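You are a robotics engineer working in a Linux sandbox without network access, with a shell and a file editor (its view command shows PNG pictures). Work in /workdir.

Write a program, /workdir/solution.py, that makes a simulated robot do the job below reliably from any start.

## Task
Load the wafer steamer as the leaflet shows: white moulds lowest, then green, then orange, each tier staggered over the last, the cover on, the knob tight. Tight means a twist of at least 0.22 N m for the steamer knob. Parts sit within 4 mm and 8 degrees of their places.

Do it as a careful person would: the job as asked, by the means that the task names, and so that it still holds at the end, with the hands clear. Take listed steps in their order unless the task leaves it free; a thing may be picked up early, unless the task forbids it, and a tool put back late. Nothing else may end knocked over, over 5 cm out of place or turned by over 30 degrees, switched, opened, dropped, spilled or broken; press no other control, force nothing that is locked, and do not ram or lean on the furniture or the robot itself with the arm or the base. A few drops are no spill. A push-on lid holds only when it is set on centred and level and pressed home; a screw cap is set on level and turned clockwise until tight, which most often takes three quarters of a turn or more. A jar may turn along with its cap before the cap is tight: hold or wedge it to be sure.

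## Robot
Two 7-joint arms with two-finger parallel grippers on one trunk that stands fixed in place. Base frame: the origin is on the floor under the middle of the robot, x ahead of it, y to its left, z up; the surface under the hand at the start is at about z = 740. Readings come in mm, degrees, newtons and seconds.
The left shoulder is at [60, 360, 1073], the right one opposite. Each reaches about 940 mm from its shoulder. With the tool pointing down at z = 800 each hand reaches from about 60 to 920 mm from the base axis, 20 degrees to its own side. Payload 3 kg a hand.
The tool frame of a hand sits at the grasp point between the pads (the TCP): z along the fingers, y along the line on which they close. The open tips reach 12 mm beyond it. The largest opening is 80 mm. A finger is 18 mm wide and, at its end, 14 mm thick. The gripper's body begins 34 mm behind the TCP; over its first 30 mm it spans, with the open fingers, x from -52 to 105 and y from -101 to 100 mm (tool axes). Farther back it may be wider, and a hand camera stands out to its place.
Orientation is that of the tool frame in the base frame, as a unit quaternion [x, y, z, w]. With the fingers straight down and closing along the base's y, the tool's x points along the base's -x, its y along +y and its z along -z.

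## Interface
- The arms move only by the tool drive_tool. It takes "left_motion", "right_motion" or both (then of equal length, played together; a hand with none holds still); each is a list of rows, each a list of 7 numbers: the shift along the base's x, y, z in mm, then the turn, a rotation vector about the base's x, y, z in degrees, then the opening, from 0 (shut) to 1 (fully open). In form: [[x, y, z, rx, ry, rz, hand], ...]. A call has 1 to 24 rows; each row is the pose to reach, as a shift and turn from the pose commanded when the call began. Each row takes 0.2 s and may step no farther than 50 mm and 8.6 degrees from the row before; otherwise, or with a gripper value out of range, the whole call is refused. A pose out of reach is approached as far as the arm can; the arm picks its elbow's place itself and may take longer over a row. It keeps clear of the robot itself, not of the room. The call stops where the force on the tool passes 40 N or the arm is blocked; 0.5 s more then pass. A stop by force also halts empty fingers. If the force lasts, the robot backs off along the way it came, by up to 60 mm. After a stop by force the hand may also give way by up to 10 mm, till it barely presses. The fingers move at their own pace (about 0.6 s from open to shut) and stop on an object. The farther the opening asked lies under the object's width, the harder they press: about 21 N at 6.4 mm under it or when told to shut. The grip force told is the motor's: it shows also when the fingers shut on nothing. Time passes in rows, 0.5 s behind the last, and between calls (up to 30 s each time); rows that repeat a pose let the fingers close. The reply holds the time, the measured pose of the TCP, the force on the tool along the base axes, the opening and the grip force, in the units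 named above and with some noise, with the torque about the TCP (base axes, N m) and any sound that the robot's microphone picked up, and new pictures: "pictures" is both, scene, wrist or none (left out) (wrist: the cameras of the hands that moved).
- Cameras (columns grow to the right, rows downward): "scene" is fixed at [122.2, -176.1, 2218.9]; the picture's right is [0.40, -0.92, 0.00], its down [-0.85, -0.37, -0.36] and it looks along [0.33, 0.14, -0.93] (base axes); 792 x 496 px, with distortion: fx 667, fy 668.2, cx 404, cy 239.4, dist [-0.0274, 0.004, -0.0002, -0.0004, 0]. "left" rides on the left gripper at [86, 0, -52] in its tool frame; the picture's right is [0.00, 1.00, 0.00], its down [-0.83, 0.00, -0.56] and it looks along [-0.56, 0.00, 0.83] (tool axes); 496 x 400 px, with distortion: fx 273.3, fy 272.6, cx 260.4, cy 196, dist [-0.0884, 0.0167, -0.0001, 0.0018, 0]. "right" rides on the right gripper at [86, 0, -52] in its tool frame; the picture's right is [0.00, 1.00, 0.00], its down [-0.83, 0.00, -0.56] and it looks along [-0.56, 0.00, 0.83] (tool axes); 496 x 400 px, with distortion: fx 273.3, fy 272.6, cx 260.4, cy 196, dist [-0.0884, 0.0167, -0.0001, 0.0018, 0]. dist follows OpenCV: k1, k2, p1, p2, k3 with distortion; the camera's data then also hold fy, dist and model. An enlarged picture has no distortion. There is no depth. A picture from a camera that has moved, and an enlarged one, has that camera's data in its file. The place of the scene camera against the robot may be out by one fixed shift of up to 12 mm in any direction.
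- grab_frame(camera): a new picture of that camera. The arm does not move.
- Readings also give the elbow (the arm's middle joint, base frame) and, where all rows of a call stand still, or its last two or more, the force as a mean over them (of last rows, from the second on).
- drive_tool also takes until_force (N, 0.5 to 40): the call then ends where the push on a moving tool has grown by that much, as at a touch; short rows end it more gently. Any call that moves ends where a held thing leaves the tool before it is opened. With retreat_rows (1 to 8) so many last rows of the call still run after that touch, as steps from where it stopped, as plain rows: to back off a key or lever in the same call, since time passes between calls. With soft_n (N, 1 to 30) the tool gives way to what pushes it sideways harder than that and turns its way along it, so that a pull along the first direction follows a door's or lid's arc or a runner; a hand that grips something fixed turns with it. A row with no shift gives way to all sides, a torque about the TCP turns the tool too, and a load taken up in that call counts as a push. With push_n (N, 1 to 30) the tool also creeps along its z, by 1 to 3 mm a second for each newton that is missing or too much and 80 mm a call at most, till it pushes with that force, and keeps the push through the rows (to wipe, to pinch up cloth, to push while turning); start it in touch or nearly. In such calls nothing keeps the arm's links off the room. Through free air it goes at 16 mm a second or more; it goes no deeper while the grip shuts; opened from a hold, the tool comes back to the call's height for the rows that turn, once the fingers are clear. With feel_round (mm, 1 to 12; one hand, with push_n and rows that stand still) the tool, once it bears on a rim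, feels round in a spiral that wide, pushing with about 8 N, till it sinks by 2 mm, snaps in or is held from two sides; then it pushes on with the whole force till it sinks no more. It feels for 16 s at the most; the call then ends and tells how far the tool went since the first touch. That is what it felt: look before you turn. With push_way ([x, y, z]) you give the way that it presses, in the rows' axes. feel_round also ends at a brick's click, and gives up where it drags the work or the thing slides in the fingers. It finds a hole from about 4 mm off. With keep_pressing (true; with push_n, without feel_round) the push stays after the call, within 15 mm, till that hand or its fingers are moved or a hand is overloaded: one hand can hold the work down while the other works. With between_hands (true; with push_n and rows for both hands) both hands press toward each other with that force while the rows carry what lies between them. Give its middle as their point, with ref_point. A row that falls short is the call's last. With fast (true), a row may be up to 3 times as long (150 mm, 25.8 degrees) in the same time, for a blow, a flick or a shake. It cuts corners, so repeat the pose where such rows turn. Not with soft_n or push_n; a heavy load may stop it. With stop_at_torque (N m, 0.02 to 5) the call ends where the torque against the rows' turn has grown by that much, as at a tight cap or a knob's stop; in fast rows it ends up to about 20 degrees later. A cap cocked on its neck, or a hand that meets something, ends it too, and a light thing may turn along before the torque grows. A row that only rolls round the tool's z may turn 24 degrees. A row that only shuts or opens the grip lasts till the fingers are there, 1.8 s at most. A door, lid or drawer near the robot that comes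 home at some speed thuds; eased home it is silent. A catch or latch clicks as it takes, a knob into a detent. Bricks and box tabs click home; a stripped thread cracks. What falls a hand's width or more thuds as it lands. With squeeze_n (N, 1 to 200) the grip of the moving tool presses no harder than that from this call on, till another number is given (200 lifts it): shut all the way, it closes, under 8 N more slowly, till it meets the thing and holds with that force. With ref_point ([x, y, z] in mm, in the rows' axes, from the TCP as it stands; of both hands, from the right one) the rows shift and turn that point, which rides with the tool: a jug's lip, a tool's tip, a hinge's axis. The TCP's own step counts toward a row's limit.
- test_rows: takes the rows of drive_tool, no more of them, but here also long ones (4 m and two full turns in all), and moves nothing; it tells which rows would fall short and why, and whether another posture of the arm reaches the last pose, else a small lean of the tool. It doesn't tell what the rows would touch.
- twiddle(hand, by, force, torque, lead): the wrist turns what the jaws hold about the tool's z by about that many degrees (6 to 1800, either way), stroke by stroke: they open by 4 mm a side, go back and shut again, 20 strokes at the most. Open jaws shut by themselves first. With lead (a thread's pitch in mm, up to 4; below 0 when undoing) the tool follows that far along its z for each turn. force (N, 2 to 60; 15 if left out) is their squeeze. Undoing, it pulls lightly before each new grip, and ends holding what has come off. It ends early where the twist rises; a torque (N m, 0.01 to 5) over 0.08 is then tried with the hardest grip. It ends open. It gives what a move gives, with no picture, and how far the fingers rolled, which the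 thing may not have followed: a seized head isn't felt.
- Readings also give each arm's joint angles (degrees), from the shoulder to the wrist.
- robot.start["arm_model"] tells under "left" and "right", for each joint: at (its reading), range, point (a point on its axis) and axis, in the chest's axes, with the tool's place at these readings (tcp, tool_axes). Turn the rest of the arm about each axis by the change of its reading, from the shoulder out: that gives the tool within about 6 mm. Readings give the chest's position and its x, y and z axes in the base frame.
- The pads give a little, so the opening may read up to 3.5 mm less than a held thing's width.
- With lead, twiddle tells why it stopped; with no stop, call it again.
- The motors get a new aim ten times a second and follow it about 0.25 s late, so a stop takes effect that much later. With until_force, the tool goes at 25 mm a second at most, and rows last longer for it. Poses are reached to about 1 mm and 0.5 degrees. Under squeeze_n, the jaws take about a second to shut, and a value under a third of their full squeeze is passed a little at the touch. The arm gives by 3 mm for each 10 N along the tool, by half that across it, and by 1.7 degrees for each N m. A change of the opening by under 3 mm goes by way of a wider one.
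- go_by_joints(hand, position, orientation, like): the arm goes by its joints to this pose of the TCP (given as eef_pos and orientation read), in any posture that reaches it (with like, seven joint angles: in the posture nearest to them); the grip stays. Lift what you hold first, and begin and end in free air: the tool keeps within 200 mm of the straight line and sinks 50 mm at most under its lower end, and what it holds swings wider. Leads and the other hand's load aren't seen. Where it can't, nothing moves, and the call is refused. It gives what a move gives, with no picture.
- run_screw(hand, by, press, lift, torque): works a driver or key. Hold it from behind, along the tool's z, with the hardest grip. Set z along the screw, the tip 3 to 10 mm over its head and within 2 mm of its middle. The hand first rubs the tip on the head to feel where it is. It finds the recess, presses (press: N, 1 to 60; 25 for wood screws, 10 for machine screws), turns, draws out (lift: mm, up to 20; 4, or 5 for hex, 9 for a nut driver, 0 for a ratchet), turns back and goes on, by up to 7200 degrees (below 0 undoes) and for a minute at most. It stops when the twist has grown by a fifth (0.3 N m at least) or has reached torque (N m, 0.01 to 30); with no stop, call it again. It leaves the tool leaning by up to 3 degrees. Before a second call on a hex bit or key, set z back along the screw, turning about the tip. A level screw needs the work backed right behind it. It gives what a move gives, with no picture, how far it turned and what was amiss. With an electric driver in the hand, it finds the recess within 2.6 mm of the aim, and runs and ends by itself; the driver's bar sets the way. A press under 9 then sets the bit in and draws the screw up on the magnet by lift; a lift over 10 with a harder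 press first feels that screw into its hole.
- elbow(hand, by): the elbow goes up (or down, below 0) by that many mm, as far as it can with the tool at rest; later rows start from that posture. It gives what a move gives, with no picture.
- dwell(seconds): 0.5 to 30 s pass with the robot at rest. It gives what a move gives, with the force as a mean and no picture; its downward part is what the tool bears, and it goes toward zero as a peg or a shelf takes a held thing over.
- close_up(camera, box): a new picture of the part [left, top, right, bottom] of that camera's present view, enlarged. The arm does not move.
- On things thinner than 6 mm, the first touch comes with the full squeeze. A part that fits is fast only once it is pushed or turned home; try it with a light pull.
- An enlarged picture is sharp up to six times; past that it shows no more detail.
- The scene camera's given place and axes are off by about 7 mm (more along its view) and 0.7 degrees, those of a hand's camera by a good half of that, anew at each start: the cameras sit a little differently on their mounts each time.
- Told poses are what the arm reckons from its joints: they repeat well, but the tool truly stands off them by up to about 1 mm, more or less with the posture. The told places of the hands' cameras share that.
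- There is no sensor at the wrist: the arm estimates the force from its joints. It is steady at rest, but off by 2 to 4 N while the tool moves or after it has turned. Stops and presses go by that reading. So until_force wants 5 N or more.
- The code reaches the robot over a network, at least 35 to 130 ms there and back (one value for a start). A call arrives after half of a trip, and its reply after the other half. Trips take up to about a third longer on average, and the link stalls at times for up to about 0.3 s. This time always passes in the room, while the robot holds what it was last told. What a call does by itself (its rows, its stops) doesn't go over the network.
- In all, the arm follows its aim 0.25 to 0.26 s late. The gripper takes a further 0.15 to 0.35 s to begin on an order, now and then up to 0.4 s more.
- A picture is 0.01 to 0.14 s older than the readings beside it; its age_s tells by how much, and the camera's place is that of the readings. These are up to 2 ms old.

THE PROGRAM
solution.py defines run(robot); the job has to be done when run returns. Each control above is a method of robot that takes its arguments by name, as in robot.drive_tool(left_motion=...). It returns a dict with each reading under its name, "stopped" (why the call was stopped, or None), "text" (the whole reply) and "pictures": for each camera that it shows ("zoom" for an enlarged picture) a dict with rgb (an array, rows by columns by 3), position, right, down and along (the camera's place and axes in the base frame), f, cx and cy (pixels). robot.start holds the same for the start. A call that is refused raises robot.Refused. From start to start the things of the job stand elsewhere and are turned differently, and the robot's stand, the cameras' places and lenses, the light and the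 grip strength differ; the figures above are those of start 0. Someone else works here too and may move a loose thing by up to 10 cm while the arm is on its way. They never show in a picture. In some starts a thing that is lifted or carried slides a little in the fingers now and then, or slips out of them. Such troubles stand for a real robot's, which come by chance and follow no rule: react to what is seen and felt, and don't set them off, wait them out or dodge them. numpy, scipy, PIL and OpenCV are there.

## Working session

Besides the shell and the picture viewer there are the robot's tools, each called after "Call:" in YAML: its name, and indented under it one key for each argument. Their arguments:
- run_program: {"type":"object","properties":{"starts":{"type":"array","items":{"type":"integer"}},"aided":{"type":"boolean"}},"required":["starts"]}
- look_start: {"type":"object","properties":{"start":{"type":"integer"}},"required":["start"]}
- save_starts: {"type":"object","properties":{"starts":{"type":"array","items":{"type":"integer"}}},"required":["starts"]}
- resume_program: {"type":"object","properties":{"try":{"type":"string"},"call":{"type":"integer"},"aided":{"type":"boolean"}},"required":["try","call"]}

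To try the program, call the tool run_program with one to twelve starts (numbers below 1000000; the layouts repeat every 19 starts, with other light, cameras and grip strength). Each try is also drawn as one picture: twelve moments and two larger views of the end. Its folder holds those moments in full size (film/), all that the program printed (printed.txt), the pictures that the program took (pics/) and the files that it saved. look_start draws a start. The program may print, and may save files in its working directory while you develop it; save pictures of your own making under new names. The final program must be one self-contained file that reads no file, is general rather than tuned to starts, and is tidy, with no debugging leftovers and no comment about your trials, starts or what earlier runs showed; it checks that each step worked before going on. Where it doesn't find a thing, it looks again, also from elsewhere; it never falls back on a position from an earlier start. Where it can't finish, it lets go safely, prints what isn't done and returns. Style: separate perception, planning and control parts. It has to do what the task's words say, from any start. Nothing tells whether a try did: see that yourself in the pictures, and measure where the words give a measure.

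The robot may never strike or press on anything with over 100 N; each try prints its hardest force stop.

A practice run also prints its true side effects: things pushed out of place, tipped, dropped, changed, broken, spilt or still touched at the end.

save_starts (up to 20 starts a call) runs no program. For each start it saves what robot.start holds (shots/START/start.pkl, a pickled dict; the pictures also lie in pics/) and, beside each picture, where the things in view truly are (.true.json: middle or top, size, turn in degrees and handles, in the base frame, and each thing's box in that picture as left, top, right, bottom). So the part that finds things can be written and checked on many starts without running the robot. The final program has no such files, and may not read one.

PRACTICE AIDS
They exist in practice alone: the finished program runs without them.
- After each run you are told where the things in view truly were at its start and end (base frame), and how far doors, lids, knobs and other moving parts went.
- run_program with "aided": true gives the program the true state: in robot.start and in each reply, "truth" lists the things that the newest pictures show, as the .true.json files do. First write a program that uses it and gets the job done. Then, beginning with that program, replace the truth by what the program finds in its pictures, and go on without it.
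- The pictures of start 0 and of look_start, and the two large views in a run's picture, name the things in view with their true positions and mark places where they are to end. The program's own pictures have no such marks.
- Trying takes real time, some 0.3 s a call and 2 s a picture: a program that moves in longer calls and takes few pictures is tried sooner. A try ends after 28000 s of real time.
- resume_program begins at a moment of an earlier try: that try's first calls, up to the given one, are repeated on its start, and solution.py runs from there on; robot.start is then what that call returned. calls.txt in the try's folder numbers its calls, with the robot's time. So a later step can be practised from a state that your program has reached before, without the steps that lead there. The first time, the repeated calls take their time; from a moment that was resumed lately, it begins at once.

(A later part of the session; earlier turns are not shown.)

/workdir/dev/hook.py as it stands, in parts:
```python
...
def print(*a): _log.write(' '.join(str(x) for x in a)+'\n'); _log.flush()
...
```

```bash
cd /workdir && cat dev/track.py | head -60; echo ------; cat dev/leafyaw.py | head -60; echo -----; cat dev/wr.py | head -40; grep -n twiddle runs/042_start5*/calls.txt
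```

```text
import sys,pickle,glob,os
import numpy as np
# track.py RUNDIR name-substring : print truth changes over pictures (unique things only)
d=sys.argv[1]; subs=sys.argv[2:]
last={}
for f in sorted(glob.glob(f'runs/{d}/fits/*.truth')):
    for x in pickle.load(open(f,'rb')):
        n=x['name']
        if any(s in n for s in subs):
            v=np.array(x['centre']+[x['yaw']],float)
            if n not in last or np.abs(v-last[n]).max()>1.5:
                print(os.path.basename(f)[:3],n,v.round(1).tolist()); last[n]=v
------
import sys,pickle,glob,os,re,numpy as np
w=lambda a:(a+30)%60-30
for d in sorted(sum((glob.glob(f'runs/{a}*') for a in sys.argv[1:]),[])):
    hist={774:[],806:[],838:[]}
    for f in sorted(glob.glob(d+'/fits/*.truth')):
        T=pickle.load(open(f,'rb')); foot=[x for x in T if 'foot' in x['name']]
        if not foot: continue
        foot=foot[0]
        for x in T:
            if 'leaf' in x['name'] and np.hypot(*np.subtract(x['centre'],foot['centre'])[:2])<20:
                for z in hist:
                    if abs(x['centre'][2]-z)<2:
                        e=int(w(x['yaw']-foot['yaw']))
                        if not hist[z] or abs(hist[z][-1][1]-e)>1: hist[z].append((int(os.path.basename(f)[:3]),e))
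    if hist[774]: print(os.path.basename(d),' | '.join(' '.join(f'{e}@{n}' for n,e in h) for h in hist.values()))
-----
import sys,pickle,glob,os,re,numpy as np
w=lambda a:(a+180)%360-180
for d in sorted(sum((glob.glob(f'runs/{a}*') for a in sys.argv[1:]),[])):
    if not os.path.exists(d+'/log.txt'): continue
    L=open(d+'/log.txt').read().split('\n')
    seq=[]
    for i,l in enumerate(L):
        m=re.match(r'  FIT (\d+) fit_knob',l)
        if m:
            f=f'{d}/fits/{int(m[1]):03d}.truth'
            if not os.path.exists(f): continue
            t={x['name']:x for x in pickle.load(open(f,'rb'))}
            if 'steamer knob' in t and 'steamer foot' in t: seq.append(('p',t['steamer knob']['yaw'],t['steamer foot']['yaw']))
        if 'TWIST' in l:
            fz=[float(re.search(r'F\[[^,]*,[^,]*,([^\]]*)\]',L[i-k])[1]) for k in (3,2)]
            seq.append(('t',float(l.split()[1]),fz[0]-fz[1]))
        if "'by':" in l: seq.append(('tw',))
    out=''
    for a,b,c in zip(seq,seq[1:],seq[2:]):
        if a[0]=='p' and c[0]=='p':
            if b[0]=='t': out+=f' | knob {w(a[1]-c[1]):.0f} foot {w(a[2]-c[2]):.0f} T{b[1]:.2f} F{b[2]:.0f}'
            if b[0]=='tw': out+=f' tw{w(a[2]-c[2]):.0f}'
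    if out: print(os.path.basename(d),out)
runs/042_start529/calls.txt:353:353 727.5 s twiddle
runs/042_start529/calls.txt:360:360 801.6 s twiddle
runs/042_start529/calls.txt:364:364 880.4 s twiddle
runs/042_start530/calls.txt:360:360 740.8 s twiddle
runs/042_start530/calls.txt:367:367 818.3 s twiddle
runs/042_start530/calls.txt:371:371 900.0 s twiddle
runs/042_start531/calls.txt:341:341 739.9 s twiddle
runs/042_start531/calls.txt:348:348 816.2 s twiddle
runs/042_start531/calls.txt:352:352 894.8 s twiddle
runs/042_start532/calls.txt:309:309 646.8 s twiddle
runs/042_start532/calls.txt:316:316 719.6 s twiddle
runs/042_start532/calls.txt:320:320 796.1 s twiddle
runs/042_start533/calls.txt:323:323 687.1 s twiddle
runs/042_start533/calls.txt:330:330 762.9 s twiddle
runs/042_start533/calls.txt:334:334 842.5 s twiddle
runs/042_start533/calls.txt:338:338 860.0 s twiddle
runs/042_start534/calls.txt:318:318 655.8 s twiddle
runs/042_start534/calls.txt:325:325 734.2 s twiddle
runs/042_start534/calls.txt:329:329 815.6 s twiddle
runs/042_start535/calls.txt:369:369 778.5 s twiddle
runs/042_start535/calls.txt:376:376 849.8 s twiddle
runs/042_start535/calls.txt:380:380 927.0 s twiddle
runs/042_start536/calls.txt:306:306 642.0 s twiddle
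runs/042_start536/calls.txt:313:313 717.5 s twiddle
runs/042_start536/calls.txt:317:317 796.7 s twiddle
runs/042_start537/calls.txt:336:336 695.6 s twiddle
runs/042_start537/calls.txt:343:343 770.6 s twiddle
runs/042_start537/calls.txt:347:347 850.2 s twiddle
runs/042_start538/calls.txt:328:328 709.0 s twiddle
runs/042_start538/calls.txt:335:335 784.4 s twiddle
runs/042_start538/calls.txt:339:339 864.3 s twiddle
```

```bash
cd /workdir && ls runs/042_start538/pics | grep png | tail -32; python dev/wr.py 041 039 038 037 036 2>/dev/null | cut -c1-250
```

```text
279_zoom.png
282_left.png
288_zoom.png
290_left.png
293_zoom.png
299_zoom.png
302_right.png
304_right.png
308_right.png
314_zoom.png
316_right.png
318_zoom.png
324_zoom.png
326_right.png
330_zoom.png
332_right.png
337_right.png
339_right.png
347_right.png
350_right.png
353_zoom.png
355_right.png
361_zoom.png
364_zoom.png
370_zoom.png
373_zoom.png
379_zoom.png
384_zoom.png
391_zoom.png
398_zoom.png
405_zoom.png
412_zoom.png
036_start401  tw0 tw-1 | knob 12 foot 0 T0.28 F7 | knob 11 foot 2 T0.38 F6
036_start402  tw0 tw1 | knob 11 foot 0 T0.37 F6 | knob 11 foot 7 T0.27 F6
036_start404  tw0 tw1 | knob 11 foot 0 T0.27 F7 | knob 11 foot 2 T0.34 F7
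036_start405  tw0 tw-1 | knob 12 foot 0 T0.33 F6 | knob 8 foot 1 T0.38 F6
036_start406  tw0 tw1 | knob 11 foot 0 T0.24 F9 | knob 10 foot 2 T0.36 F6
036_start408  tw0 tw0 | knob 11 foot 0 T0.38 F8 | knob 5 foot 1 T0.32 F4
036_start412  tw0 tw4 | knob 12 foot 0 T0.41 F7 | knob 11 foot 4 T0.14 F6
036_start413  tw0 tw0 | knob 11 foot 0 T0.33 F8 | knob 9 foot 3 T0.37 F6
036_start414  tw1 tw0 | knob 11 foot 0 T0.36 F8 | knob 11 foot 5 T0.55 F7
036_start415  tw0 tw0 | knob 12 foot 0 T0.36 F8 | knob 10 foot 4 T0.31 F10
036_start417  tw0 tw0 | knob 11 foot 1 T0.38 F4 | knob 7 foot 4 T0.34 F6
041_start403  tw0 tw0 | knob 11 foot 0 T0.40 F7 | knob 7 foot 3 T0.24 F6
041_start505  tw0 tw1 | knob 11 foot 0 T0.20 F7 | knob 11 foot 4 T0.30 F7 | knob 11 foot 8 T0.38 F7
041_start510  tw0 tw0 | knob 11 foot 0 T0.48 F9 | knob 9 foot 3 T0.43 F8
041_start511  tw0 tw0 | knob 11 foot 0 T0.33 F7 | knob 10 foot 5 T0.35 F6
041_start512  tw0 tw0 | knob 12 foot 0 T0.37 F10 | knob 11 foot 4 T0.25 F5
041_start513  tw0 tw0 | knob 11 foot 0 T0.36 F6 | knob 10 foot 4 T0.41 F6
041_start514  tw0 tw0 | knob 11 foot 0 T0.15 F8 | knob 11 foot 2 T0.73 F8
041_start515  tw0 tw0 | knob 11 foot 0 T0.36 F8 | knob 11 foot 3 T0.45 F7
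041_start516  tw0 tw0 | knob 11 foot 0 T0.31 F8 | knob 11 foot 6 T0.40 F7
041_start518  tw0 tw1 | knob 11 foot 0 T0.26 F7 | knob 11 foot 4 T0.49 F7
```

```bash
cd /workdir && cmp solution.py solution_v042.py && cat > solution.py <<'EOF'
import numpy as np

def run(robot):
    side = min(("left", "right"), key=lambda s: robot.start[f"{s}_eef_pos"][2])
    def drive(rows, **k):
        return robot.drive_tool(**{f"{side}_motion": rows}, **k)
    def state():
        r = drive([[0, 0, 0, 0, 0, 0, 0.65]], pictures="both")
        t = {x["name"]: x for x in r["truth"]}
        return {n: (t[n].get("yaw"), t[n].get("centre")) for n in ("steamer foot", "steamer knob", "drip cover") if n in t}
    print(side, robot.start[f"{side}_eef_pos"], state())
    for turn, press in [(12, 4), (12, 4)] + [(5, 4)] * 6 + [(5, 6)] * 6:
        drive([[0, 0, 0, 0, 0, 0, 0.0]])
        rows = [[0, 0, -press * s, 0, 0, 0, 0.0] for s in (0.4, 0.7, 1, 1)]
        rows += [[0, 0, -press, 0, 0, -turn * s, 0.0] for s in (0.25, 0.5, 0.75, 1)]
        a = drive(rows)
        b = drive([[0, 0, 0, 0, 0, 0, 0.65]])
        drive([[0, 0, press, 0, 0, 0, 0.65]])
        print(turn, press, "T", round(a[f"{side}_wrist_torque"][2] - b[f"{side}_wrist_torque"][2], 2),
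              "F", round(a[f"{side}_force"][2] - b[f"{side}_force"][2], 1), a["stopped"], state())
    drive([[0, 0, 20 * k, 0, 0, 0, 0.65] for k in range(1, 6)])
EOF
```

```text
(no output)
```

Call:
resume_program:
  try: "042_start538"
  call: 342
  aided: true

```text
start 538: the program ran to its end; ended at 970 s after 72 calls; force stops 0; side effects: none; picture: runs/043_start538/film.png
truly, at the start (base frame, mm): steamer foot middle [601.0, 40.0, 810.0], turned -109.0 degrees; steamer leaf middle [453.0, 256.0, 756.0], turned -136.0 degrees; white sago mould middle [446.0, -127.0, 749.0], turned 106.0 degrees; white sago mould middle [630.0, -303.0, 749.0], turned 30.0 degrees; white sago mould middle [532.0, -104.0, 749.0], turned 169.0 degrees; steamer leaf middle [677.0, 257.0, 756.0], turned -57.0 degrees; green sago mould middle [458.0, -2.0, 749.0], turned -16.0 degrees; green sago mould middle [472.0, -241.0, 749.0], turned 117.0 degrees; green sago mould middle [454.0, -440.0, 749.0], turned -110.0 degrees; steamer leaf middle [549.0, 473.0, 756.0], turned 178.0 degrees; orange sago mould middle [768.0, 28.0, 749.0], turned 91.0 degrees; orange sago mould middle [476.0, -354.0, 749.0], turned 115.0 degrees; orange sago mould middle [671.0, -433.0, 749.0], turned -3.0 degrees; drip cover middle [686.0, -162.0, 751.0], turned -93.0 degrees; steamer knob middle [435.0, 72.0, 750.0], turned -141.0 degrees; leaflet middle [939.0, 49.0, 873.0], turned -84.0 degrees
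truly, at the end (base frame, mm): steamer foot middle [610.0, 44.0, 810.0], turned -146.0 degrees; steamer leaf middle [603.0, 54.0, 806.0], turned -146.0 degrees; white sago mould middle [559.0, 41.0, 770.0], turned 69.0 degrees; white sago mould middle [638.0, 3.0, 770.0], turned 133.0 degrees; steamer leaf middle [598.0, 43.0, 774.0], turned -86.0 degrees; green sago mould middle [581.0, 85.0, 802.0], turned 27.0 degrees; green sago mould middle [588.0, 0.0, 802.0], turned -156.0 degrees; steamer leaf middle [615.0, 55.0, 838.0], turned 154.0 degrees; orange sago mould middle [559.0, 40.0, 834.0], turned 85.0 degrees; orange sago mould middle [638.0, 3.0, 834.0], turned 77.0 degrees; drip cover middle [610.0, 44.0, 859.0], turned -132.0 degrees; steamer knob middle [610.0, 44.0, 880.0], turned 145.0 degrees; leaflet middle [939.0, 49.0, 873.0], turned -84.0 degrees
right [602.8, 41.6, 885.9] {'steamer foot': (-109.0, [603.0, 41.0, 810.0]), 'steamer knob': (-157.0, [603.0, 41.0, 880.0]), 'drip cover': (-95.0, [602.0, 41.0, 859.0])}
12 4 T 0.27 F 8.2 None {'steamer foot': (-110.0, [602.0, 41.0, 810.0]), 'steamer knob': (-168.0, [602.0, 41.0, 880.0]), 'drip cover': (-95.0, [602.0, 41.0, 859.0])}
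12 4 T 0.23 F 5.7 None {'steamer foot': (-116.0, [604.0, 41.0, 810.0]), 'steamer knob': (-179.0, [604.0, 41.0, 880.0]), 'drip cover': (-101.0, [603.0, 41.0, 859.0])}
5 4 T 0.4 F 7.4 None {'steamer foot': (-119.0, [602.0, 42.0, 810.0]), 'steamer knob': (177.0, [602.0, 42.0, 880.0]), 'drip cover': (-104.0, [602.0, 43.0, 859.0])}
5 4 T 0.31 F 6.7 None {'steamer foot': (-122.0, [608.0, 39.0, 810.0]), 'steamer knob': (173.0, [608.0, 39.0, 880.0]), 'drip cover': (-108.0, [608.0, 39.0, 859.0])}
5 4 T 0.28 F 7.6 None {'steamer foot': (-125.0, [604.0, 43.0, 810.0]), 'steamer knob': (169.0, [604.0, 43.0, 880.0]), 'drip cover': (-111.0, [603.0, 44.0, 859.0])}
5 4 T 0.55 F 5.8 None {'steamer foot': (-129.0, [604.0, 44.0, 810.0]), 'steamer knob': (165.0, [604.0, 44.0, 880.0]), 'drip cover': (-115.0, [604.0, 44.0, 859.0])}
5 4 T 0.6 F 7.3 None {'steamer foot': (-132.0, [606.0, 43.0, 810.0]), 'steamer knob': (162.0, [606.0, 43.0, 880.0]), 'drip cover': (-118.0, [606.0, 43.0, 859.0])}
5 4 T 0.6 F 6.9 None {'steamer foot': (-136.0, [608.0, 40.0, 810.0]), 'steamer knob': (157.0, [608.0, 40.0, 880.0]), 'drip cover': (-122.0, [608.0, 40.0, 859.0])}
5 6 T 0.51 F 11.0 None {'steamer foot': (-138.0, [609.0, 39.0, 810.0]), 'steamer knob': (154.0, [609.0, 39.0, 880.0]), 'drip cover': (-124.0, [609.0, 39.0, 859.0])}
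5 6 T 0.59 F 10.9 None {'steamer foot': (-142.0, [609.0, 41.0, 810.0]), 'steamer knob': (150.0, [609.0, 41.0, 880.0]), 'drip cover': (-128.0, [609.0, 42.0, 859.0])}
5 6 T 0.6 F 9.8 None {'steamer foot': (-144.0, [609.0, 44.0, 810.0]), 'steamer knob': (148.0, [609.0, 44.0, 880.0]), 'drip cover': (-129.0, [609.0, 45.0, 859.0])}
5 6 T 0.45 F 9.4 None {'steamer foot': (-145.0, [610.0, 45.0, 810.0]), 'steamer knob': (146.0, [610.0, 45.0, 880.0]), 'drip cover': (-131.0, [609.0, 45.0, 859.0])}
5 6 T 0.23 F 10.9 None {'steamer foot': (-145.0, [610.0, 44.0, 810.0]), 'steamer knob': (145.0, [610.0, 44.0, 880.0]), 'drip cover': (-131.0, [609.0, 44.0, 859.0])}
5 6 T 0.4 F 11.2 None {'steamer foot': (-146.0, [610.0, 44.0, 810.0]), 'steamer knob': (145.0, [610.0, 44.0, 880.0]), 'drip cover': (-132.0, [610.0, 44.0, 859.0])}
```

```bash
cd /workdir && cat src/*.py > solution.py && cmp solution.py solution_v042.py && echo restored
```

```text
restored
```

Call:
run_program:
  starts: [539,540,541,542,543,544,545,546,547]

```text
start 539: the program ran to its end; ended at 853 s after 353 calls; force stops 0; side effects: none; picture: runs/044_start539/film.png
truly, at the start (base frame, mm): steamer foot middle [658.0, 108.0, 810.0], turned 1.0 degrees; steamer leaf middle [458.0, 314.0, 756.0], turned -90.0 degrees; white sago mould middle [449.0, 167.0, 749.0], turned -63.0 degrees; white sago mould middle [522.0, -407.0, 749.0], turned 54.0 degrees; white sago mould middle [464.0, -252.0, 749.0], turned -96.0 degrees; steamer leaf middle [671.0, 296.0, 756.0], turned -45.0 degrees; green sago mould middle [800.0, -312.0, 749.0], turned -6.0 degrees; green sago mould middle [517.0, 44.0, 749.0], turned 32.0 degrees; green sago mould middle [545.0, -113.0, 749.0], turned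 81.0 degrees; steamer leaf middle [576.0, 549.0, 756.0], turned -68.0 degrees; orange sago mould middle [449.0, -51.0, 749.0], turned -174.0 degrees; orange sago mould middle [437.0, -389.0, 749.0], turned -9.0 degrees; orange sago mould middle [579.0, -306.0, 749.0], turned -106.0 degrees; drip cover middle [717.0, -73.0, 751.0], turned -92.0 degrees; steamer knob middle [445.0, 71.0, 750.0], turned 99.0 degrees; leaflet middle [944.0, -5.0, 873.0], turned -89.0 degrees
truly, at the end (base frame, mm): steamer foot middle [662.0, 106.0, 810.0], turned -16.0 degrees; steamer leaf middle [653.0, 115.0, 806.0], turned -136.0 degrees; white sago mould middle [676.0, 155.0, 770.0], turned -20.0 degrees; white sago mould middle [698.0, 70.0, 770.0], turned -113.0 degrees; steamer leaf middle [650.0, 103.0, 774.0], turned -76.0 degrees; green sago mould middle [627.0, 142.0, 802.0], turned -23.0 degrees; green sago mould middle [649.0, 58.0, 802.0], turned -25.0 degrees; green sago mould middle [711.0, 118.0, 802.0], turned 64.0 degrees; steamer leaf middle [650.0, 103.0, 838.0], turned -76.0 degrees; orange sago mould middle [677.0, 155.0, 834.0], turned -121.0 degrees; orange sago mould middle [697.0, 71.0, 834.0], turned -56.0 degrees; orange sago mould middle [614.0, 94.0, 834.0], turned -113.0 degrees; drip cover middle [662.0, 107.0, 859.0], turned -110.0 degrees; steamer knob middle [662.0, 106.0, 880.0], turned 52.0 degrees
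leaf 1: the fingers met something above the leaf
The knob went 23 degrees past the cover; its last twist read 0.43 N m.
The steamer is loaded and its knob is tight.

start 540: the program ran to its end; ended at 837 s after 339 calls; force stops 0; side effects: none; picture: runs/044_start540/film.png
truly, at the start (base frame, mm): steamer foot middle [651.0, -52.0, 810.0], turned -103.0 degrees; steamer leaf middle [549.0, 169.0, 756.0], turned -86.0 degrees; white sago mould middle [796.0, -54.0, 749.0], turned 97.0 degrees; white sago mould middle [482.0, -233.0, 749.0], turned -171.0 degrees; white sago mould middle [487.0, -431.0, 749.0], turned 41.0 degrees; steamer leaf middle [765.0, 160.0, 756.0], turned 15.0 degrees; green sago mould middle [773.0, -534.0, 749.0], turned 26.0 degrees; green sago mould middle [595.0, -210.0, 749.0], turned -91.0 degrees; green sago mould middle [856.0, -413.0, 749.0], turned 170.0 degrees; steamer leaf middle [747.0, 415.0, 756.0], turned 50.0 degrees; orange sago mould middle [524.0, -133.0, 749.0], turned 3.0 degrees; orange sago mould middle [537.0, -324.0, 749.0], turned 74.0 degrees; orange sago mould middle [596.0, -585.0, 749.0], turned 137.0 degrees; drip cover middle [746.0, -268.0, 751.0], turned -86.0 degrees; steamer knob middle [490.0, 1.0, 750.0], turned -100.0 degrees
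truly, at the end (base frame, mm): steamer foot middle [650.0, -52.0, 810.0], turned -105.0 degrees; steamer leaf middle [647.0, -40.0, 774.0], turned -165.0 degrees; white sago mould middle [699.0, -65.0, 770.0], turned -55.0 degrees; white sago mould middle [637.0, -4.0, 770.0], turned -143.0 degrees; white sago mould middle [615.0, -88.0, 770.0], turned -22.0 degrees; steamer leaf middle [653.0, -64.0, 806.0], turned 15.0 degrees; green sago mould middle [602.0, -39.0, 802.0], turned 24.0 degrees; green sago mould middle [685.0, -17.0, 802.0], turned -93.0 degrees; green sago mould middle [664.0, -100.0, 802.0], turned -22.0 degrees; steamer leaf middle [646.0, -40.0, 838.0], turned -165.0 degrees; orange sago mould middle [637.0, -4.0, 834.0], turned -118.0 degrees; orange sago mould middle [615.0, -87.0, 834.0], turned 132.0 degrees; drip cover middle [650.0, -52.0, 859.0], turned -89.0 degrees; steamer knob middle [650.0, -52.0, 880.0], turned -136.0 degrees
The knob went 19 degrees past the cover; its last twist read 0.42 N m.
The steamer is loaded and its knob is tight.

start 541: the program ran to its end; ended at 466 s after 202 calls; force stops 0; side effects: none; picture: runs/044_start541/film.png
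truly, at the start (base frame, mm): steamer foot middle [763.0, 121.0, 810.0], turned -91.0 degrees; steamer leaf middle [639.0, 321.0, 756.0], turned -83.0 degrees; white sago mould middle [678.0, -24.0, 749.0], turned -36.0 degrees; white sago mould middle [573.0, -333.0, 749.0], turned 105.0 degrees; white sago mould middle [674.0, -191.0, 749.0], turned -7.0 degrees; steamer leaf middle [827.0, 317.0, 756.0], turned 3.0 degrees; green sago mould middle [633.0, 128.0, 749.0], turned 38.0 degrees; green sago mould middle [914.0, -245.0, 749.0], turned -166.0 degrees; green sago mould middle [764.0, -275.0, 749.0], turned -104.0 degrees; steamer leaf middle [751.0, 521.0, 756.0], turned 82.0 degrees; orange sago mould middle [654.0, -115.0, 749.0], turned 4.0 degrees; orange sago mould middle [657.0, -274.0, 749.0], turned 52.0 degrees; orange sago mould middle [815.0, -386.0, 749.0], turned 109.0 degrees; drip cover middle [854.0, -75.0, 751.0], turned -91.0 degrees; steamer knob middle [900.0, 155.0, 750.0], turned 99.0 degrees
truly, at the end (base frame, mm): steamer foot middle [763.0, 121.0, 810.0], turned -91.0 degrees; steamer leaf middle [757.0, 110.0, 774.0], turned -31.0 degrees; white sago mould middle [813.0, 120.0, 770.0], turned -39.0 degrees; white sago mould middle [614.0, 305.0, 760.0], turned 42.0 degrees; white sago mould middle [632.0, 271.0, 749.0], turned -69.0 degrees; steamer leaf middle [827.0, 317.0, 756.0], turned 3.0 degrees; green sago mould middle [633.0, 128.0, 749.0], turned 38.0 degrees; green sago mould middle [914.0, -245.0, 749.0], turned -166.0 degrees; green sago mould middle [764.0, -275.0, 749.0], turned -104.0 degrees; steamer leaf middle [751.0, 521.0, 756.0], turned 82.0 degrees; orange sago mould middle [654.0, -115.0, 749.0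], turned 4.0 degrees; orange sago mould middle [657.0, -274.0, 749.0], turned 52.0 degrees; orange sago mould middle [815.0, -386.0, 749.0], turned 109.0 degrees; drip cover middle [854.0, -75.0, 751.0], turned -91.0 degrees; steamer knob middle [600.0, 199.0, 750.0], turned -160.0 degrees
white mould 2: the fingers missed the mould
white mould 2: the mould left the fingers
white mould 2: the mould left the fingers
white mould 2: the mould is not seen where it was
white mould 2: the mould is not seen where it was
white mould 2: the mould is not seen where it was
white mould 2: the mould is not seen where it was
white mould 2: the mould is not seen where it was
Not done: white mould 2, white mould 3, leaf 2, green mould 1, green mould 2, green mould 3, leaf 3, orange mould 1, orange mould 2, orange mould 3, cover, knob, tightening

start 542: the program ran to its end; ended at 892 s after 359 calls; force stops 0; side effects: none; picture: runs/044_start542/film.png
truly, at the start (base frame, mm): steamer foot middle [655.0, 50.0, 810.0], turned -90.0 degrees; steamer leaf middle [538.0, 248.0, 756.0], turned -80.0 degrees; white sago mould middle [485.0, 14.0, 749.0], turned 48.0 degrees; white sago mould middle [551.0, -435.0, 749.0], turned 44.0 degrees; white sago mould middle [504.0, -257.0, 749.0], turned -86.0 degrees; steamer leaf middle [724.0, 248.0, 756.0], turned -47.0 degrees; green sago mould middle [473.0, -183.0, 749.0], turned -92.0 degrees; green sago mould middle [535.0, -72.0, 749.0], turned 12.0 degrees; green sago mould middle [795.0, -391.0, 749.0], turned -119.0 degrees; steamer leaf middle [552.0, 484.0, 756.0], turned 170.0 degrees; orange sago mould middle [590.0, -223.0, 749.0], turned -69.0 degrees; orange sago mould middle [599.0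, -308.0, 749.0], turned 91.0 degrees; orange sago mould middle [701.0, -343.0, 749.0], turned -176.0 degrees; drip cover middle [747.0, -178.0, 751.0], turned -102.0 degrees; steamer knob middle [519.0, 96.0, 750.0], turned 168.0 degrees; leaflet middle [976.0, 134.0, 873.0], turned -89.0 degrees
truly, at the end (base frame, mm): steamer foot middle [657.0, 50.0, 810.0], turned -93.0 degrees; steamer leaf middle [650.0, 39.0, 774.0], turned -34.0 degrees; white sago mould middle [706.0, 46.0, 770.0], turned 44.0 degrees; white sago mould middle [635.0, 95.0, 770.0], turned -90.0 degrees; steamer leaf middle [644.0, 51.0, 806.0], turned -94.0 degrees; green sago mould middle [684.0, 92.0, 802.0], turned -86.0 degrees; green sago mould middle [607.0, 52.0, 802.0], turned 9.0 degrees; green sago mould middle [679.0, 5.0, 802.0], turned -123.0 degrees; steamer leaf middle [651.0, 61.0, 838.0], turned -154.0 degrees; orange sago mould middle [635.0, 94.0, 834.0], turned -113.0 degrees; orange sago mould middle [629.0, 9.0, 834.0], turned 161.0 degrees; drip cover middle [657.0, 50.0, 859.0], turned -106.0 degrees; steamer knob middle [657.0, 50.0, 880.0], turned 131.0 degrees
white mould 3: the fingers missed the mould
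The knob went 23 degrees past the cover; its last twist read 0.40 N m.
The steamer is loaded and its knob is tight.

start 543: the program ran to its end; ended at 851 s after 343 calls; force stops 0; side effects: none; picture: runs/044_start543/film.png
truly, at the start (base frame, mm): steamer foot middle [638.0, -44.0, 810.0], turned -87.0 degrees; steamer leaf middle [471.0, 70.0, 756.0], turned 178.0 degrees; white sago mould middle [508.0, -76.0, 749.0], turned 71.0 degrees; white sago mould middle [620.0, -585.0, 749.0], turned -8.0 degrees; white sago mould middle [433.0, -403.0, 749.0], turned -109.0 degrees; steamer leaf middle [681.0, 185.0, 756.0], turned -42.0 degrees; green sago mould middle [454.0, -298.0, 749.0], turned -96.0 degrees; green sago mould middle [481.0, -188.0, 749.0], turned -72.0 degrees; green sago mould middle [640.0, -421.0, 749.0], turned 21.0 degrees; steamer leaf middle [612.0, 420.0, 756.0], turned 65.0 degrees; orange sago mould middle [538.0, -270.0, 749.0], turned -79.0 degrees; orange sago mould middle [517.0, -383.0, 749.0], turned 162.0 degrees; orange sago mould middle [453.0, -552.0, 749.0], turned 114.0 degrees; drip cover middle [686.0, -238.0, 751.0], turned 8.0 degrees; steamer knob middle [415.0, -58.0, 750.0], turned -35.0 degrees; leaflet middle [953.0, 3.0, 873.0], turned -88.0 degrees
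truly, at the end (base frame, mm): steamer foot middle [692.0, -37.0, 810.0], turned -92.0 degrees; steamer leaf middle [686.0, -26.0, 774.0], turned -152.0 degrees; white sago mould middle [666.0, -80.0, 770.0], turned -173.0 degrees; steamer leaf middle [679.0, -37.0, 806.0], turned -92.0 degrees; green sago mould middle [716.0, -82.0, 802.0], turned -100.0 degrees; green sago mould middle [642.0, -36.0, 802.0], turned -76.0 degrees; steamer leaf middle [705.0, -38.0, 838.0], turned 88.0 degrees; orange sago mould middle [666.0, -79.0, 834.0], turned 108.0 degrees; drip cover middle [692.0, -37.0, 859.0], turned 3.0 degrees; steamer knob middle [692.0, -37.0, 880.0], turned -66.0 degrees
The knob went 18 degrees past the cover; its last twist read 0.35 N m.
The steamer is loaded and its knob is tight.

start 544: the program ran to its end; ended at 943 s after 400 calls; force stops 0; side effects: none; picture: runs/044_start544/film.png
truly, at the start (base frame, mm): steamer foot middle [707.0, -45.0, 810.0], turned -92.0 degrees; steamer leaf middle [582.0, 154.0, 756.0], turned -78.0 degrees; white sago mould middle [602.0, -290.0, 749.0], turned -151.0 degrees; white sago mould middle [803.0, -435.0, 749.0], turned -49.0 degrees; white sago mould middle [532.0, -110.0, 749.0], turned 108.0 degrees; steamer leaf middle [786.0, 161.0, 756.0], turned -42.0 degrees; green sago mould middle [519.0, -204.0, 749.0], turned 117.0 degrees; green sago mould middle [639.0, -182.0, 749.0], turned 129.0 degrees; green sago mould middle [732.0, -536.0, 749.0], turned 135.0 degrees; steamer leaf middle [758.0, 386.0, 756.0], turned 100.0 degrees; orange sago mould middle [601.0, -564.0, 749.0], turned 155.0 degrees; orange sago mould middle [546.0, -451.0, 749.0], turned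 -162.0 degrees; orange sago mould middle [643.0, -410.0, 749.0], turned 122.0 degrees; drip cover middle [798.0, -243.0, 751.0], turned -89.0 degrees; steamer knob middle [574.0, -11.0, 750.0], turned 57.0 degrees
truly, at the end (base frame, mm): steamer foot middle [708.0, -44.0, 810.0], turned -96.0 degrees; steamer leaf middle [720.0, -46.0, 774.0], turned 84.0 degrees; white sago mould middle [688.0, 2.0, 770.0], turned -85.0 degrees; white sago mould middle [758.0, -49.0, 770.0], turned -53.0 degrees; white sago mould middle [678.0, -85.0, 770.0], turned 45.0 degrees; steamer leaf middle [701.0, -54.0, 838.0], turned -36.0 degrees; green sago mould middle [738.0, -4.0, 802.0], turned 123.0 degrees; green sago mould middle [728.0, -90.0, 802.0], turned 66.0 degrees; green sago mould middle [659.0, -38.0, 802.0], turned 135.0 degrees; steamer leaf middle [713.0, -56.0, 806.0], turned 24.0 degrees; orange sago mould middle [679.0, -84.0, 834.0], turned 130.0 degrees; orange sago mould middle [688.0, 1.0, 834.0], turned 169.0 degrees; drip cover middle [707.0, -44.0, 859.0], turned -93.0 degrees; steamer knob middle [708.0, -44.0, 880.0], turned 14.0 degrees
orange mould 1: the mould left the fingers
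orange mould 1: the mould left the fingers
The knob went 19 degrees past the cover; its last twist read 0.39 N m.
The steamer is loaded and its knob is tight.

start 545: the program ran to its end; ended at 1196 s after 544 calls; force stops 0; side effects: none; picture: runs/044_start545/film.png
truly, at the start (base frame, mm): steamer foot middle [776.0, 38.0, 810.0], turned -175.0 degrees; steamer leaf middle [539.0, 246.0, 756.0], turned -83.0 degrees; white sago mould middle [526.0, -54.0, 749.0], turned -82.0 degrees; white sago mould middle [486.0, -416.0, 749.0], turned -170.0 degrees; white sago mould middle [480.0, -300.0, 749.0], turned -99.0 degrees; steamer leaf middle [733.0, 281.0, 756.0], turned -39.0 degrees; green sago mould middle [547.0, -170.0, 749.0], turned 124.0 degrees; green sago mould middle [663.0, -303.0, 749.0], turned 67.0 degrees; green sago mould middle [639.0, -485.0, 749.0], turned -15.0 degrees; steamer leaf middle [725.0, 499.0, 756.0], turned -81.0 degrees; orange sago mould middle [577.0, -298.0, 749.0], turned 6.0 degrees; orange sago mould middle [851.0, -305.0, 749.0], turned -126.0 degrees; orange sago mould middle [631.0, -384.0, 749.0], turned -7.0 degrees; drip cover middle [707.0, -164.0, 751.0], turned -90.0 degrees; steamer knob middle [612.0, 20.0, 750.0], turned 151.0 degrees
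truly, at the end (base frame, mm): steamer foot middle [730.0, 56.0, 810.0], turned 180.0 degrees; steamer leaf middle [720.0, 63.0, 806.0], turned -121.0 degrees; white sago mould middle [774.0, 30.0, 770.0], turned -87.0 degrees; white sago mould middle [731.0, 107.0, 770.0], turned -85.0 degrees; steamer leaf middle [719.0, 50.0, 774.0], turned -60.0 degrees; green sago mould middle [687.0, 82.0, 802.0], turned 132.0 degrees; drip cover middle [730.0, 56.0, 859.0], turned -114.0 degrees; steamer knob middle [730.0, 56.0, 880.0], turned 125.0 degrees
making room: the knob left the fingers
orange mould 2: the mould left the fingers
knob: the right arm was held up: out of reach
knob: the right arm was held up: out of reach
knob: the knob left the fingers
knob: the left arm was held up: out of reach
knob: things round the knob are not as they were
knob: the knob is not seen on the rod
The knob went 17 degrees past the cover; its last twist read 0.32 N m.
The steamer is loaded and its knob is tight.

start 546: the program ran to its end; ended at 830 s after 348 calls; force stops 0; side effects: none; picture: runs/044_start546/film.png
truly, at the start (base frame, mm): steamer foot middle [740.0, 90.0, 810.0], turned 94.0 degrees; steamer leaf middle [536.0, 272.0, 756.0], turned -86.0 degrees; white sago mould middle [495.0, 102.0, 749.0], turned 83.0 degrees; white sago mould middle [508.0, -167.0, 749.0], turned -83.0 degrees; white sago mould middle [682.0, -398.0, 749.0], turned 110.0 degrees; steamer leaf middle [721.0, 296.0, 756.0], turned -45.0 degrees; green sago mould middle [524.0, -64.0, 749.0], turned 136.0 degrees; green sago mould middle [853.0, -256.0, 749.0], turned 41.0 degrees; green sago mould middle [711.0, -245.0, 749.0], turned 159.0 degrees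; steamer leaf middle [638.0, 539.0, 756.0], turned -95.0 degrees; orange sago mould middle [588.0, -149.0, 749.0], turned -103.0 degrees; orange sago mould middle [473.0, -280.0, 749.0], turned -169.0 degrees; orange sago mould middle [565.0, -278.0, 749.0], turned 23.0 degrees; drip cover middle [734.0, -103.0, 751.0], turned -89.0 degrees; steamer knob middle [621.0, 57.0, 750.0], turned -76.0 degrees
truly, at the end (base frame, mm): steamer foot middle [741.0, 88.0, 810.0], turned 91.0 degrees; steamer leaf middle [729.0, 88.0, 806.0], turned -90.0 degrees; white sago mould middle [717.0, 131.0, 770.0], turned 150.0 degrees; white sago mould middle [792.0, 88.0, 770.0], turned -86.0 degrees; white sago mould middle [717.0, 44.0, 770.0], turned -93.0 degrees; steamer leaf middle [735.0, 77.0, 774.0], turned -29.0 degrees; green sago mould middle [766.0, 130.0, 802.0], turned 132.0 degrees; green sago mould middle [692.0, 88.0, 802.0], turned -144.0 degrees; steamer leaf middle [735.0, 98.0, 838.0], turned -150.0 degrees; drip cover middle [742.0, 88.0, 859.0], turned -38.0 degrees; steamer knob middle [741.0, 88.0, 880.0], turned -116.0 degrees
The knob went 18 degrees past the cover; its last twist read 0.37 N m.
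The steamer is loaded and its knob is tight.

start 547: the program ran to its end; ended at 861 s after 351 calls; force stops 0; side effects: none; picture: runs/044_start547/film.png
truly, at the start (base frame, mm): steamer foot middle [589.0, 90.0, 810.0], turned -94.0 degrees; steamer leaf middle [453.0, 308.0, 756.0], turned -128.0 degrees; white sago mould middle [363.0, 0.0, 749.0], turned -139.0 degrees; white sago mould middle [436.0, -288.0, 749.0], turned 176.0 degrees; white sago mould middle [399.0, -136.0, 749.0], turned -6.0 degrees; steamer leaf middle [680.0, 313.0, 756.0], turned -7.0 degrees; green sago mould middle [528.0, -296.0, 749.0], turned 85.0 degrees; green sago mould middle [490.0, -56.0, 749.0], turned 33.0 degrees; green sago mould middle [498.0, -165.0, 749.0], turned 160.0 degrees; steamer leaf middle [516.0, 524.0, 756.0], turned -14.0 degrees; orange sago mould middle [679.0, -270.0, 749.0], turned 111.0 degrees; orange sago mould middle [360.0, -214.0, 749.0], turned -104.0 degrees; orange sago mould middle [553.0, -399.0, 749.0], turned 145.0 degrees; drip cover middle [656.0, -113.0, 751.0], turned -95.0 degrees; steamer knob middle [375.0, 121.0, 750.0], turned -63.0 degrees
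truly, at the end (base frame, mm): steamer foot middle [586.0, 88.0, 810.0], turned -96.0 degrees; steamer leaf middle [581.0, 99.0, 774.0], turned -156.0 degrees; white sago mould middle [566.0, 134.0, 770.0], turned -130.0 degrees; white sago mould middle [557.0, 47.0, 770.0], turned -126.0 degrees; white sago mould middle [636.0, 82.0, 770.0], turned 13.0 degrees; steamer leaf middle [591.0, 77.0, 806.0], turned 24.0 degrees; green sago mould middle [606.0, 42.0, 802.0], turned -162.0 degrees; green sago mould middle [616.0, 128.0, 802.0], turned 45.0 degrees; green sago mould middle [536.0, 94.0, 802.0], turned 163.0 degrees; steamer leaf middle [579.0, 78.0, 838.0], turned -36.0 degrees; orange sago mould middle [557.0, 47.0, 834.0], turned 130.0 degrees; orange sago mould middle [565.0, 134.0, 834.0], turned -105.0 degrees; drip cover middle [586.0, 88.0, 859.0], turned -97.0 degrees; steamer knob middle [586.0, 88.0, 880.0], turned -90.0 degrees
The knob went 12 degrees past the cover; its last twist read 0.45 N m.
The steamer is loaded and its knob is tight.
```

View /workdir/runs/044_start541/film.png

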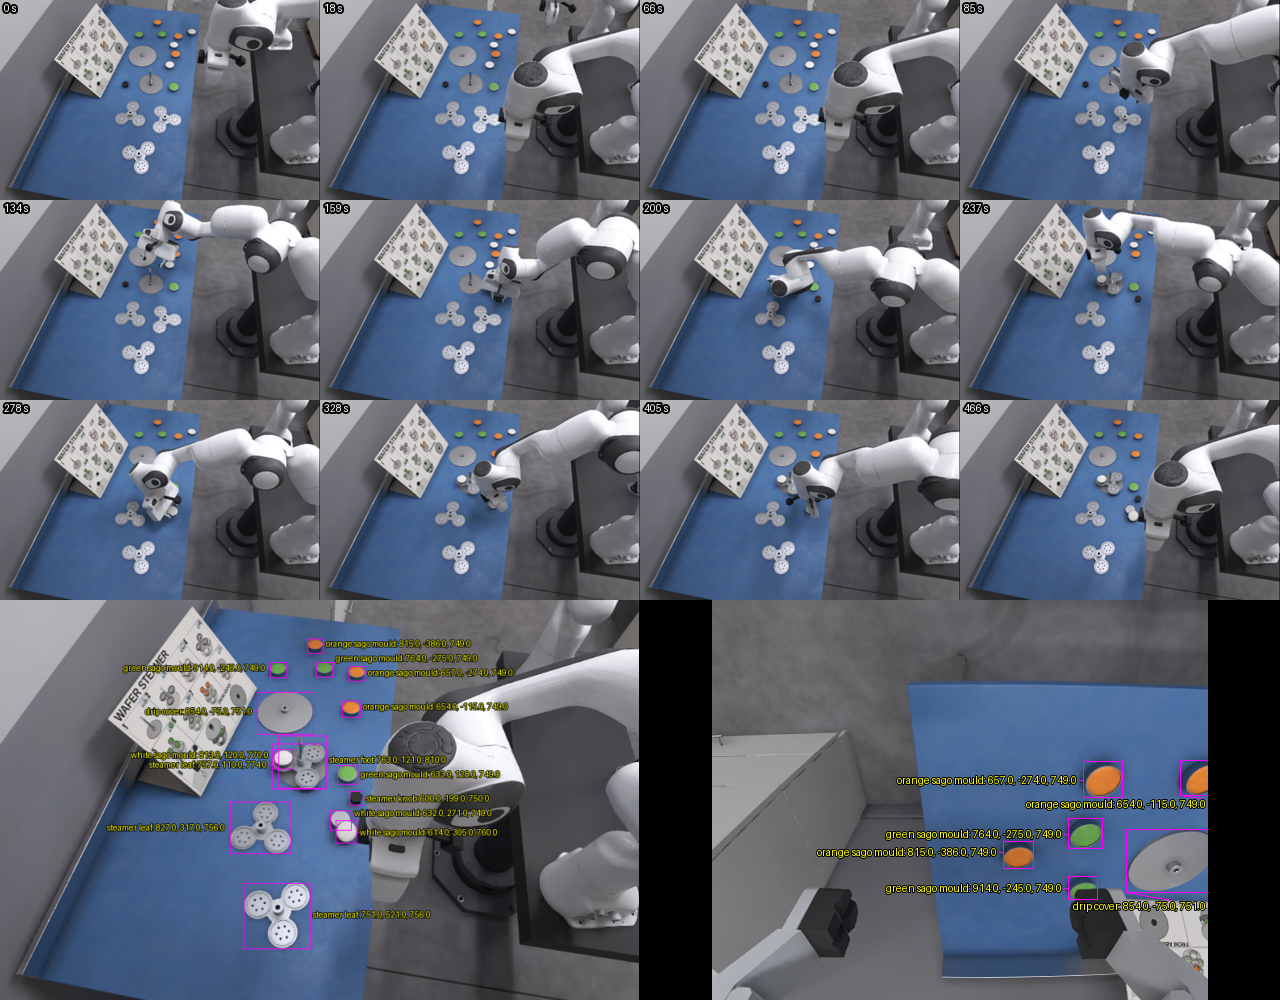

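```bash
cd /workdir; ls runs/044_start541/pics | grep png | tr '\n' ' '; ls dev; cat dev/mk.sh; cat dev/sum.sh
```

```text
000_left.png 000_right.png 000_scene.png 003_right.png 006_right.png 009_right.png 012_right.png 014_right.png 017_right.png 020_right.png 022_right.png 025_right.png 029_left.png 032_left.png 034_left.png 037_left.png 040_left.png 042_left.png 045_left.png 047_left.png 050_left.png 053_left.png 056_zoom.png 059_left.png 066_zoom.png 075_left.png 078_zoom.png 080_left.png 086_left.png 089_left.png 095_left.png 098_left.png 104_zoom.png 107_left.png 109_zoom.png 116_zoom.png 118_left.png 125_left.png 127_left.png 134_zoom.png 142_left.png 149_zoom.png 154_left.png 156_left.png 160_zoom.png 163_zoom.png 166_left.png 172_zoom.png 179_left.png 185_zoom.png 191_left.png 193_left.png 197_zoom.png 200_zoom.png 202_left.png 204_left.png 208_left.png 210_left.png 212_left.png 218_zoom.png 226_left.png 228_left.png 230_left.png 232_left.png 235_left.png all.py
base.py
brief.sh
c0.npy
cal2.py
cal3.py
cal4.py
detect_all.py
dry.py
e1.py
e2.py
e3.py
e4.py
e5.py
e6.py
e7.py
ed.py
expo.py
glare.py
glare2.py
grid.py
hook.py
ik2.py
knob2.py
knobturn.py
leafrel.py
leafyaw.py
lib.py
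meas.py
meas2.py
meas3.py
mem.py
memmon.sh
mk.sh
mont.py
moved.py
perch.py
phantom.py
posture.py
reach.py
regress.py
slips.py
stand.py
sum.sh
t2.py
t3.py
t4.py
t5.py
t6.py
t7.py
t8.py
t_detect.py
track.py
warm.py
why.py
why2.py
wr.py
#!/bin/bash
# mk.sh LAST [RESUME state] [extra file]
cd /workdir; (cat src/*.py; echo; echo "LAST=${1:-99}"; echo "RESUME='${2:+/workdir/runs/$2}'"; cat dev/hook.py $3) > solution.py; python3 -m py_compile solution.py
#!/bin/bash
for d in /workdir/runs/$1*; do echo "== $(basename $d)"; grep -vE "^  (#|HOLD|FIT|MAP|CAL)|^STEP" $d/log.txt | cut -c1-${2:-150}; done
```

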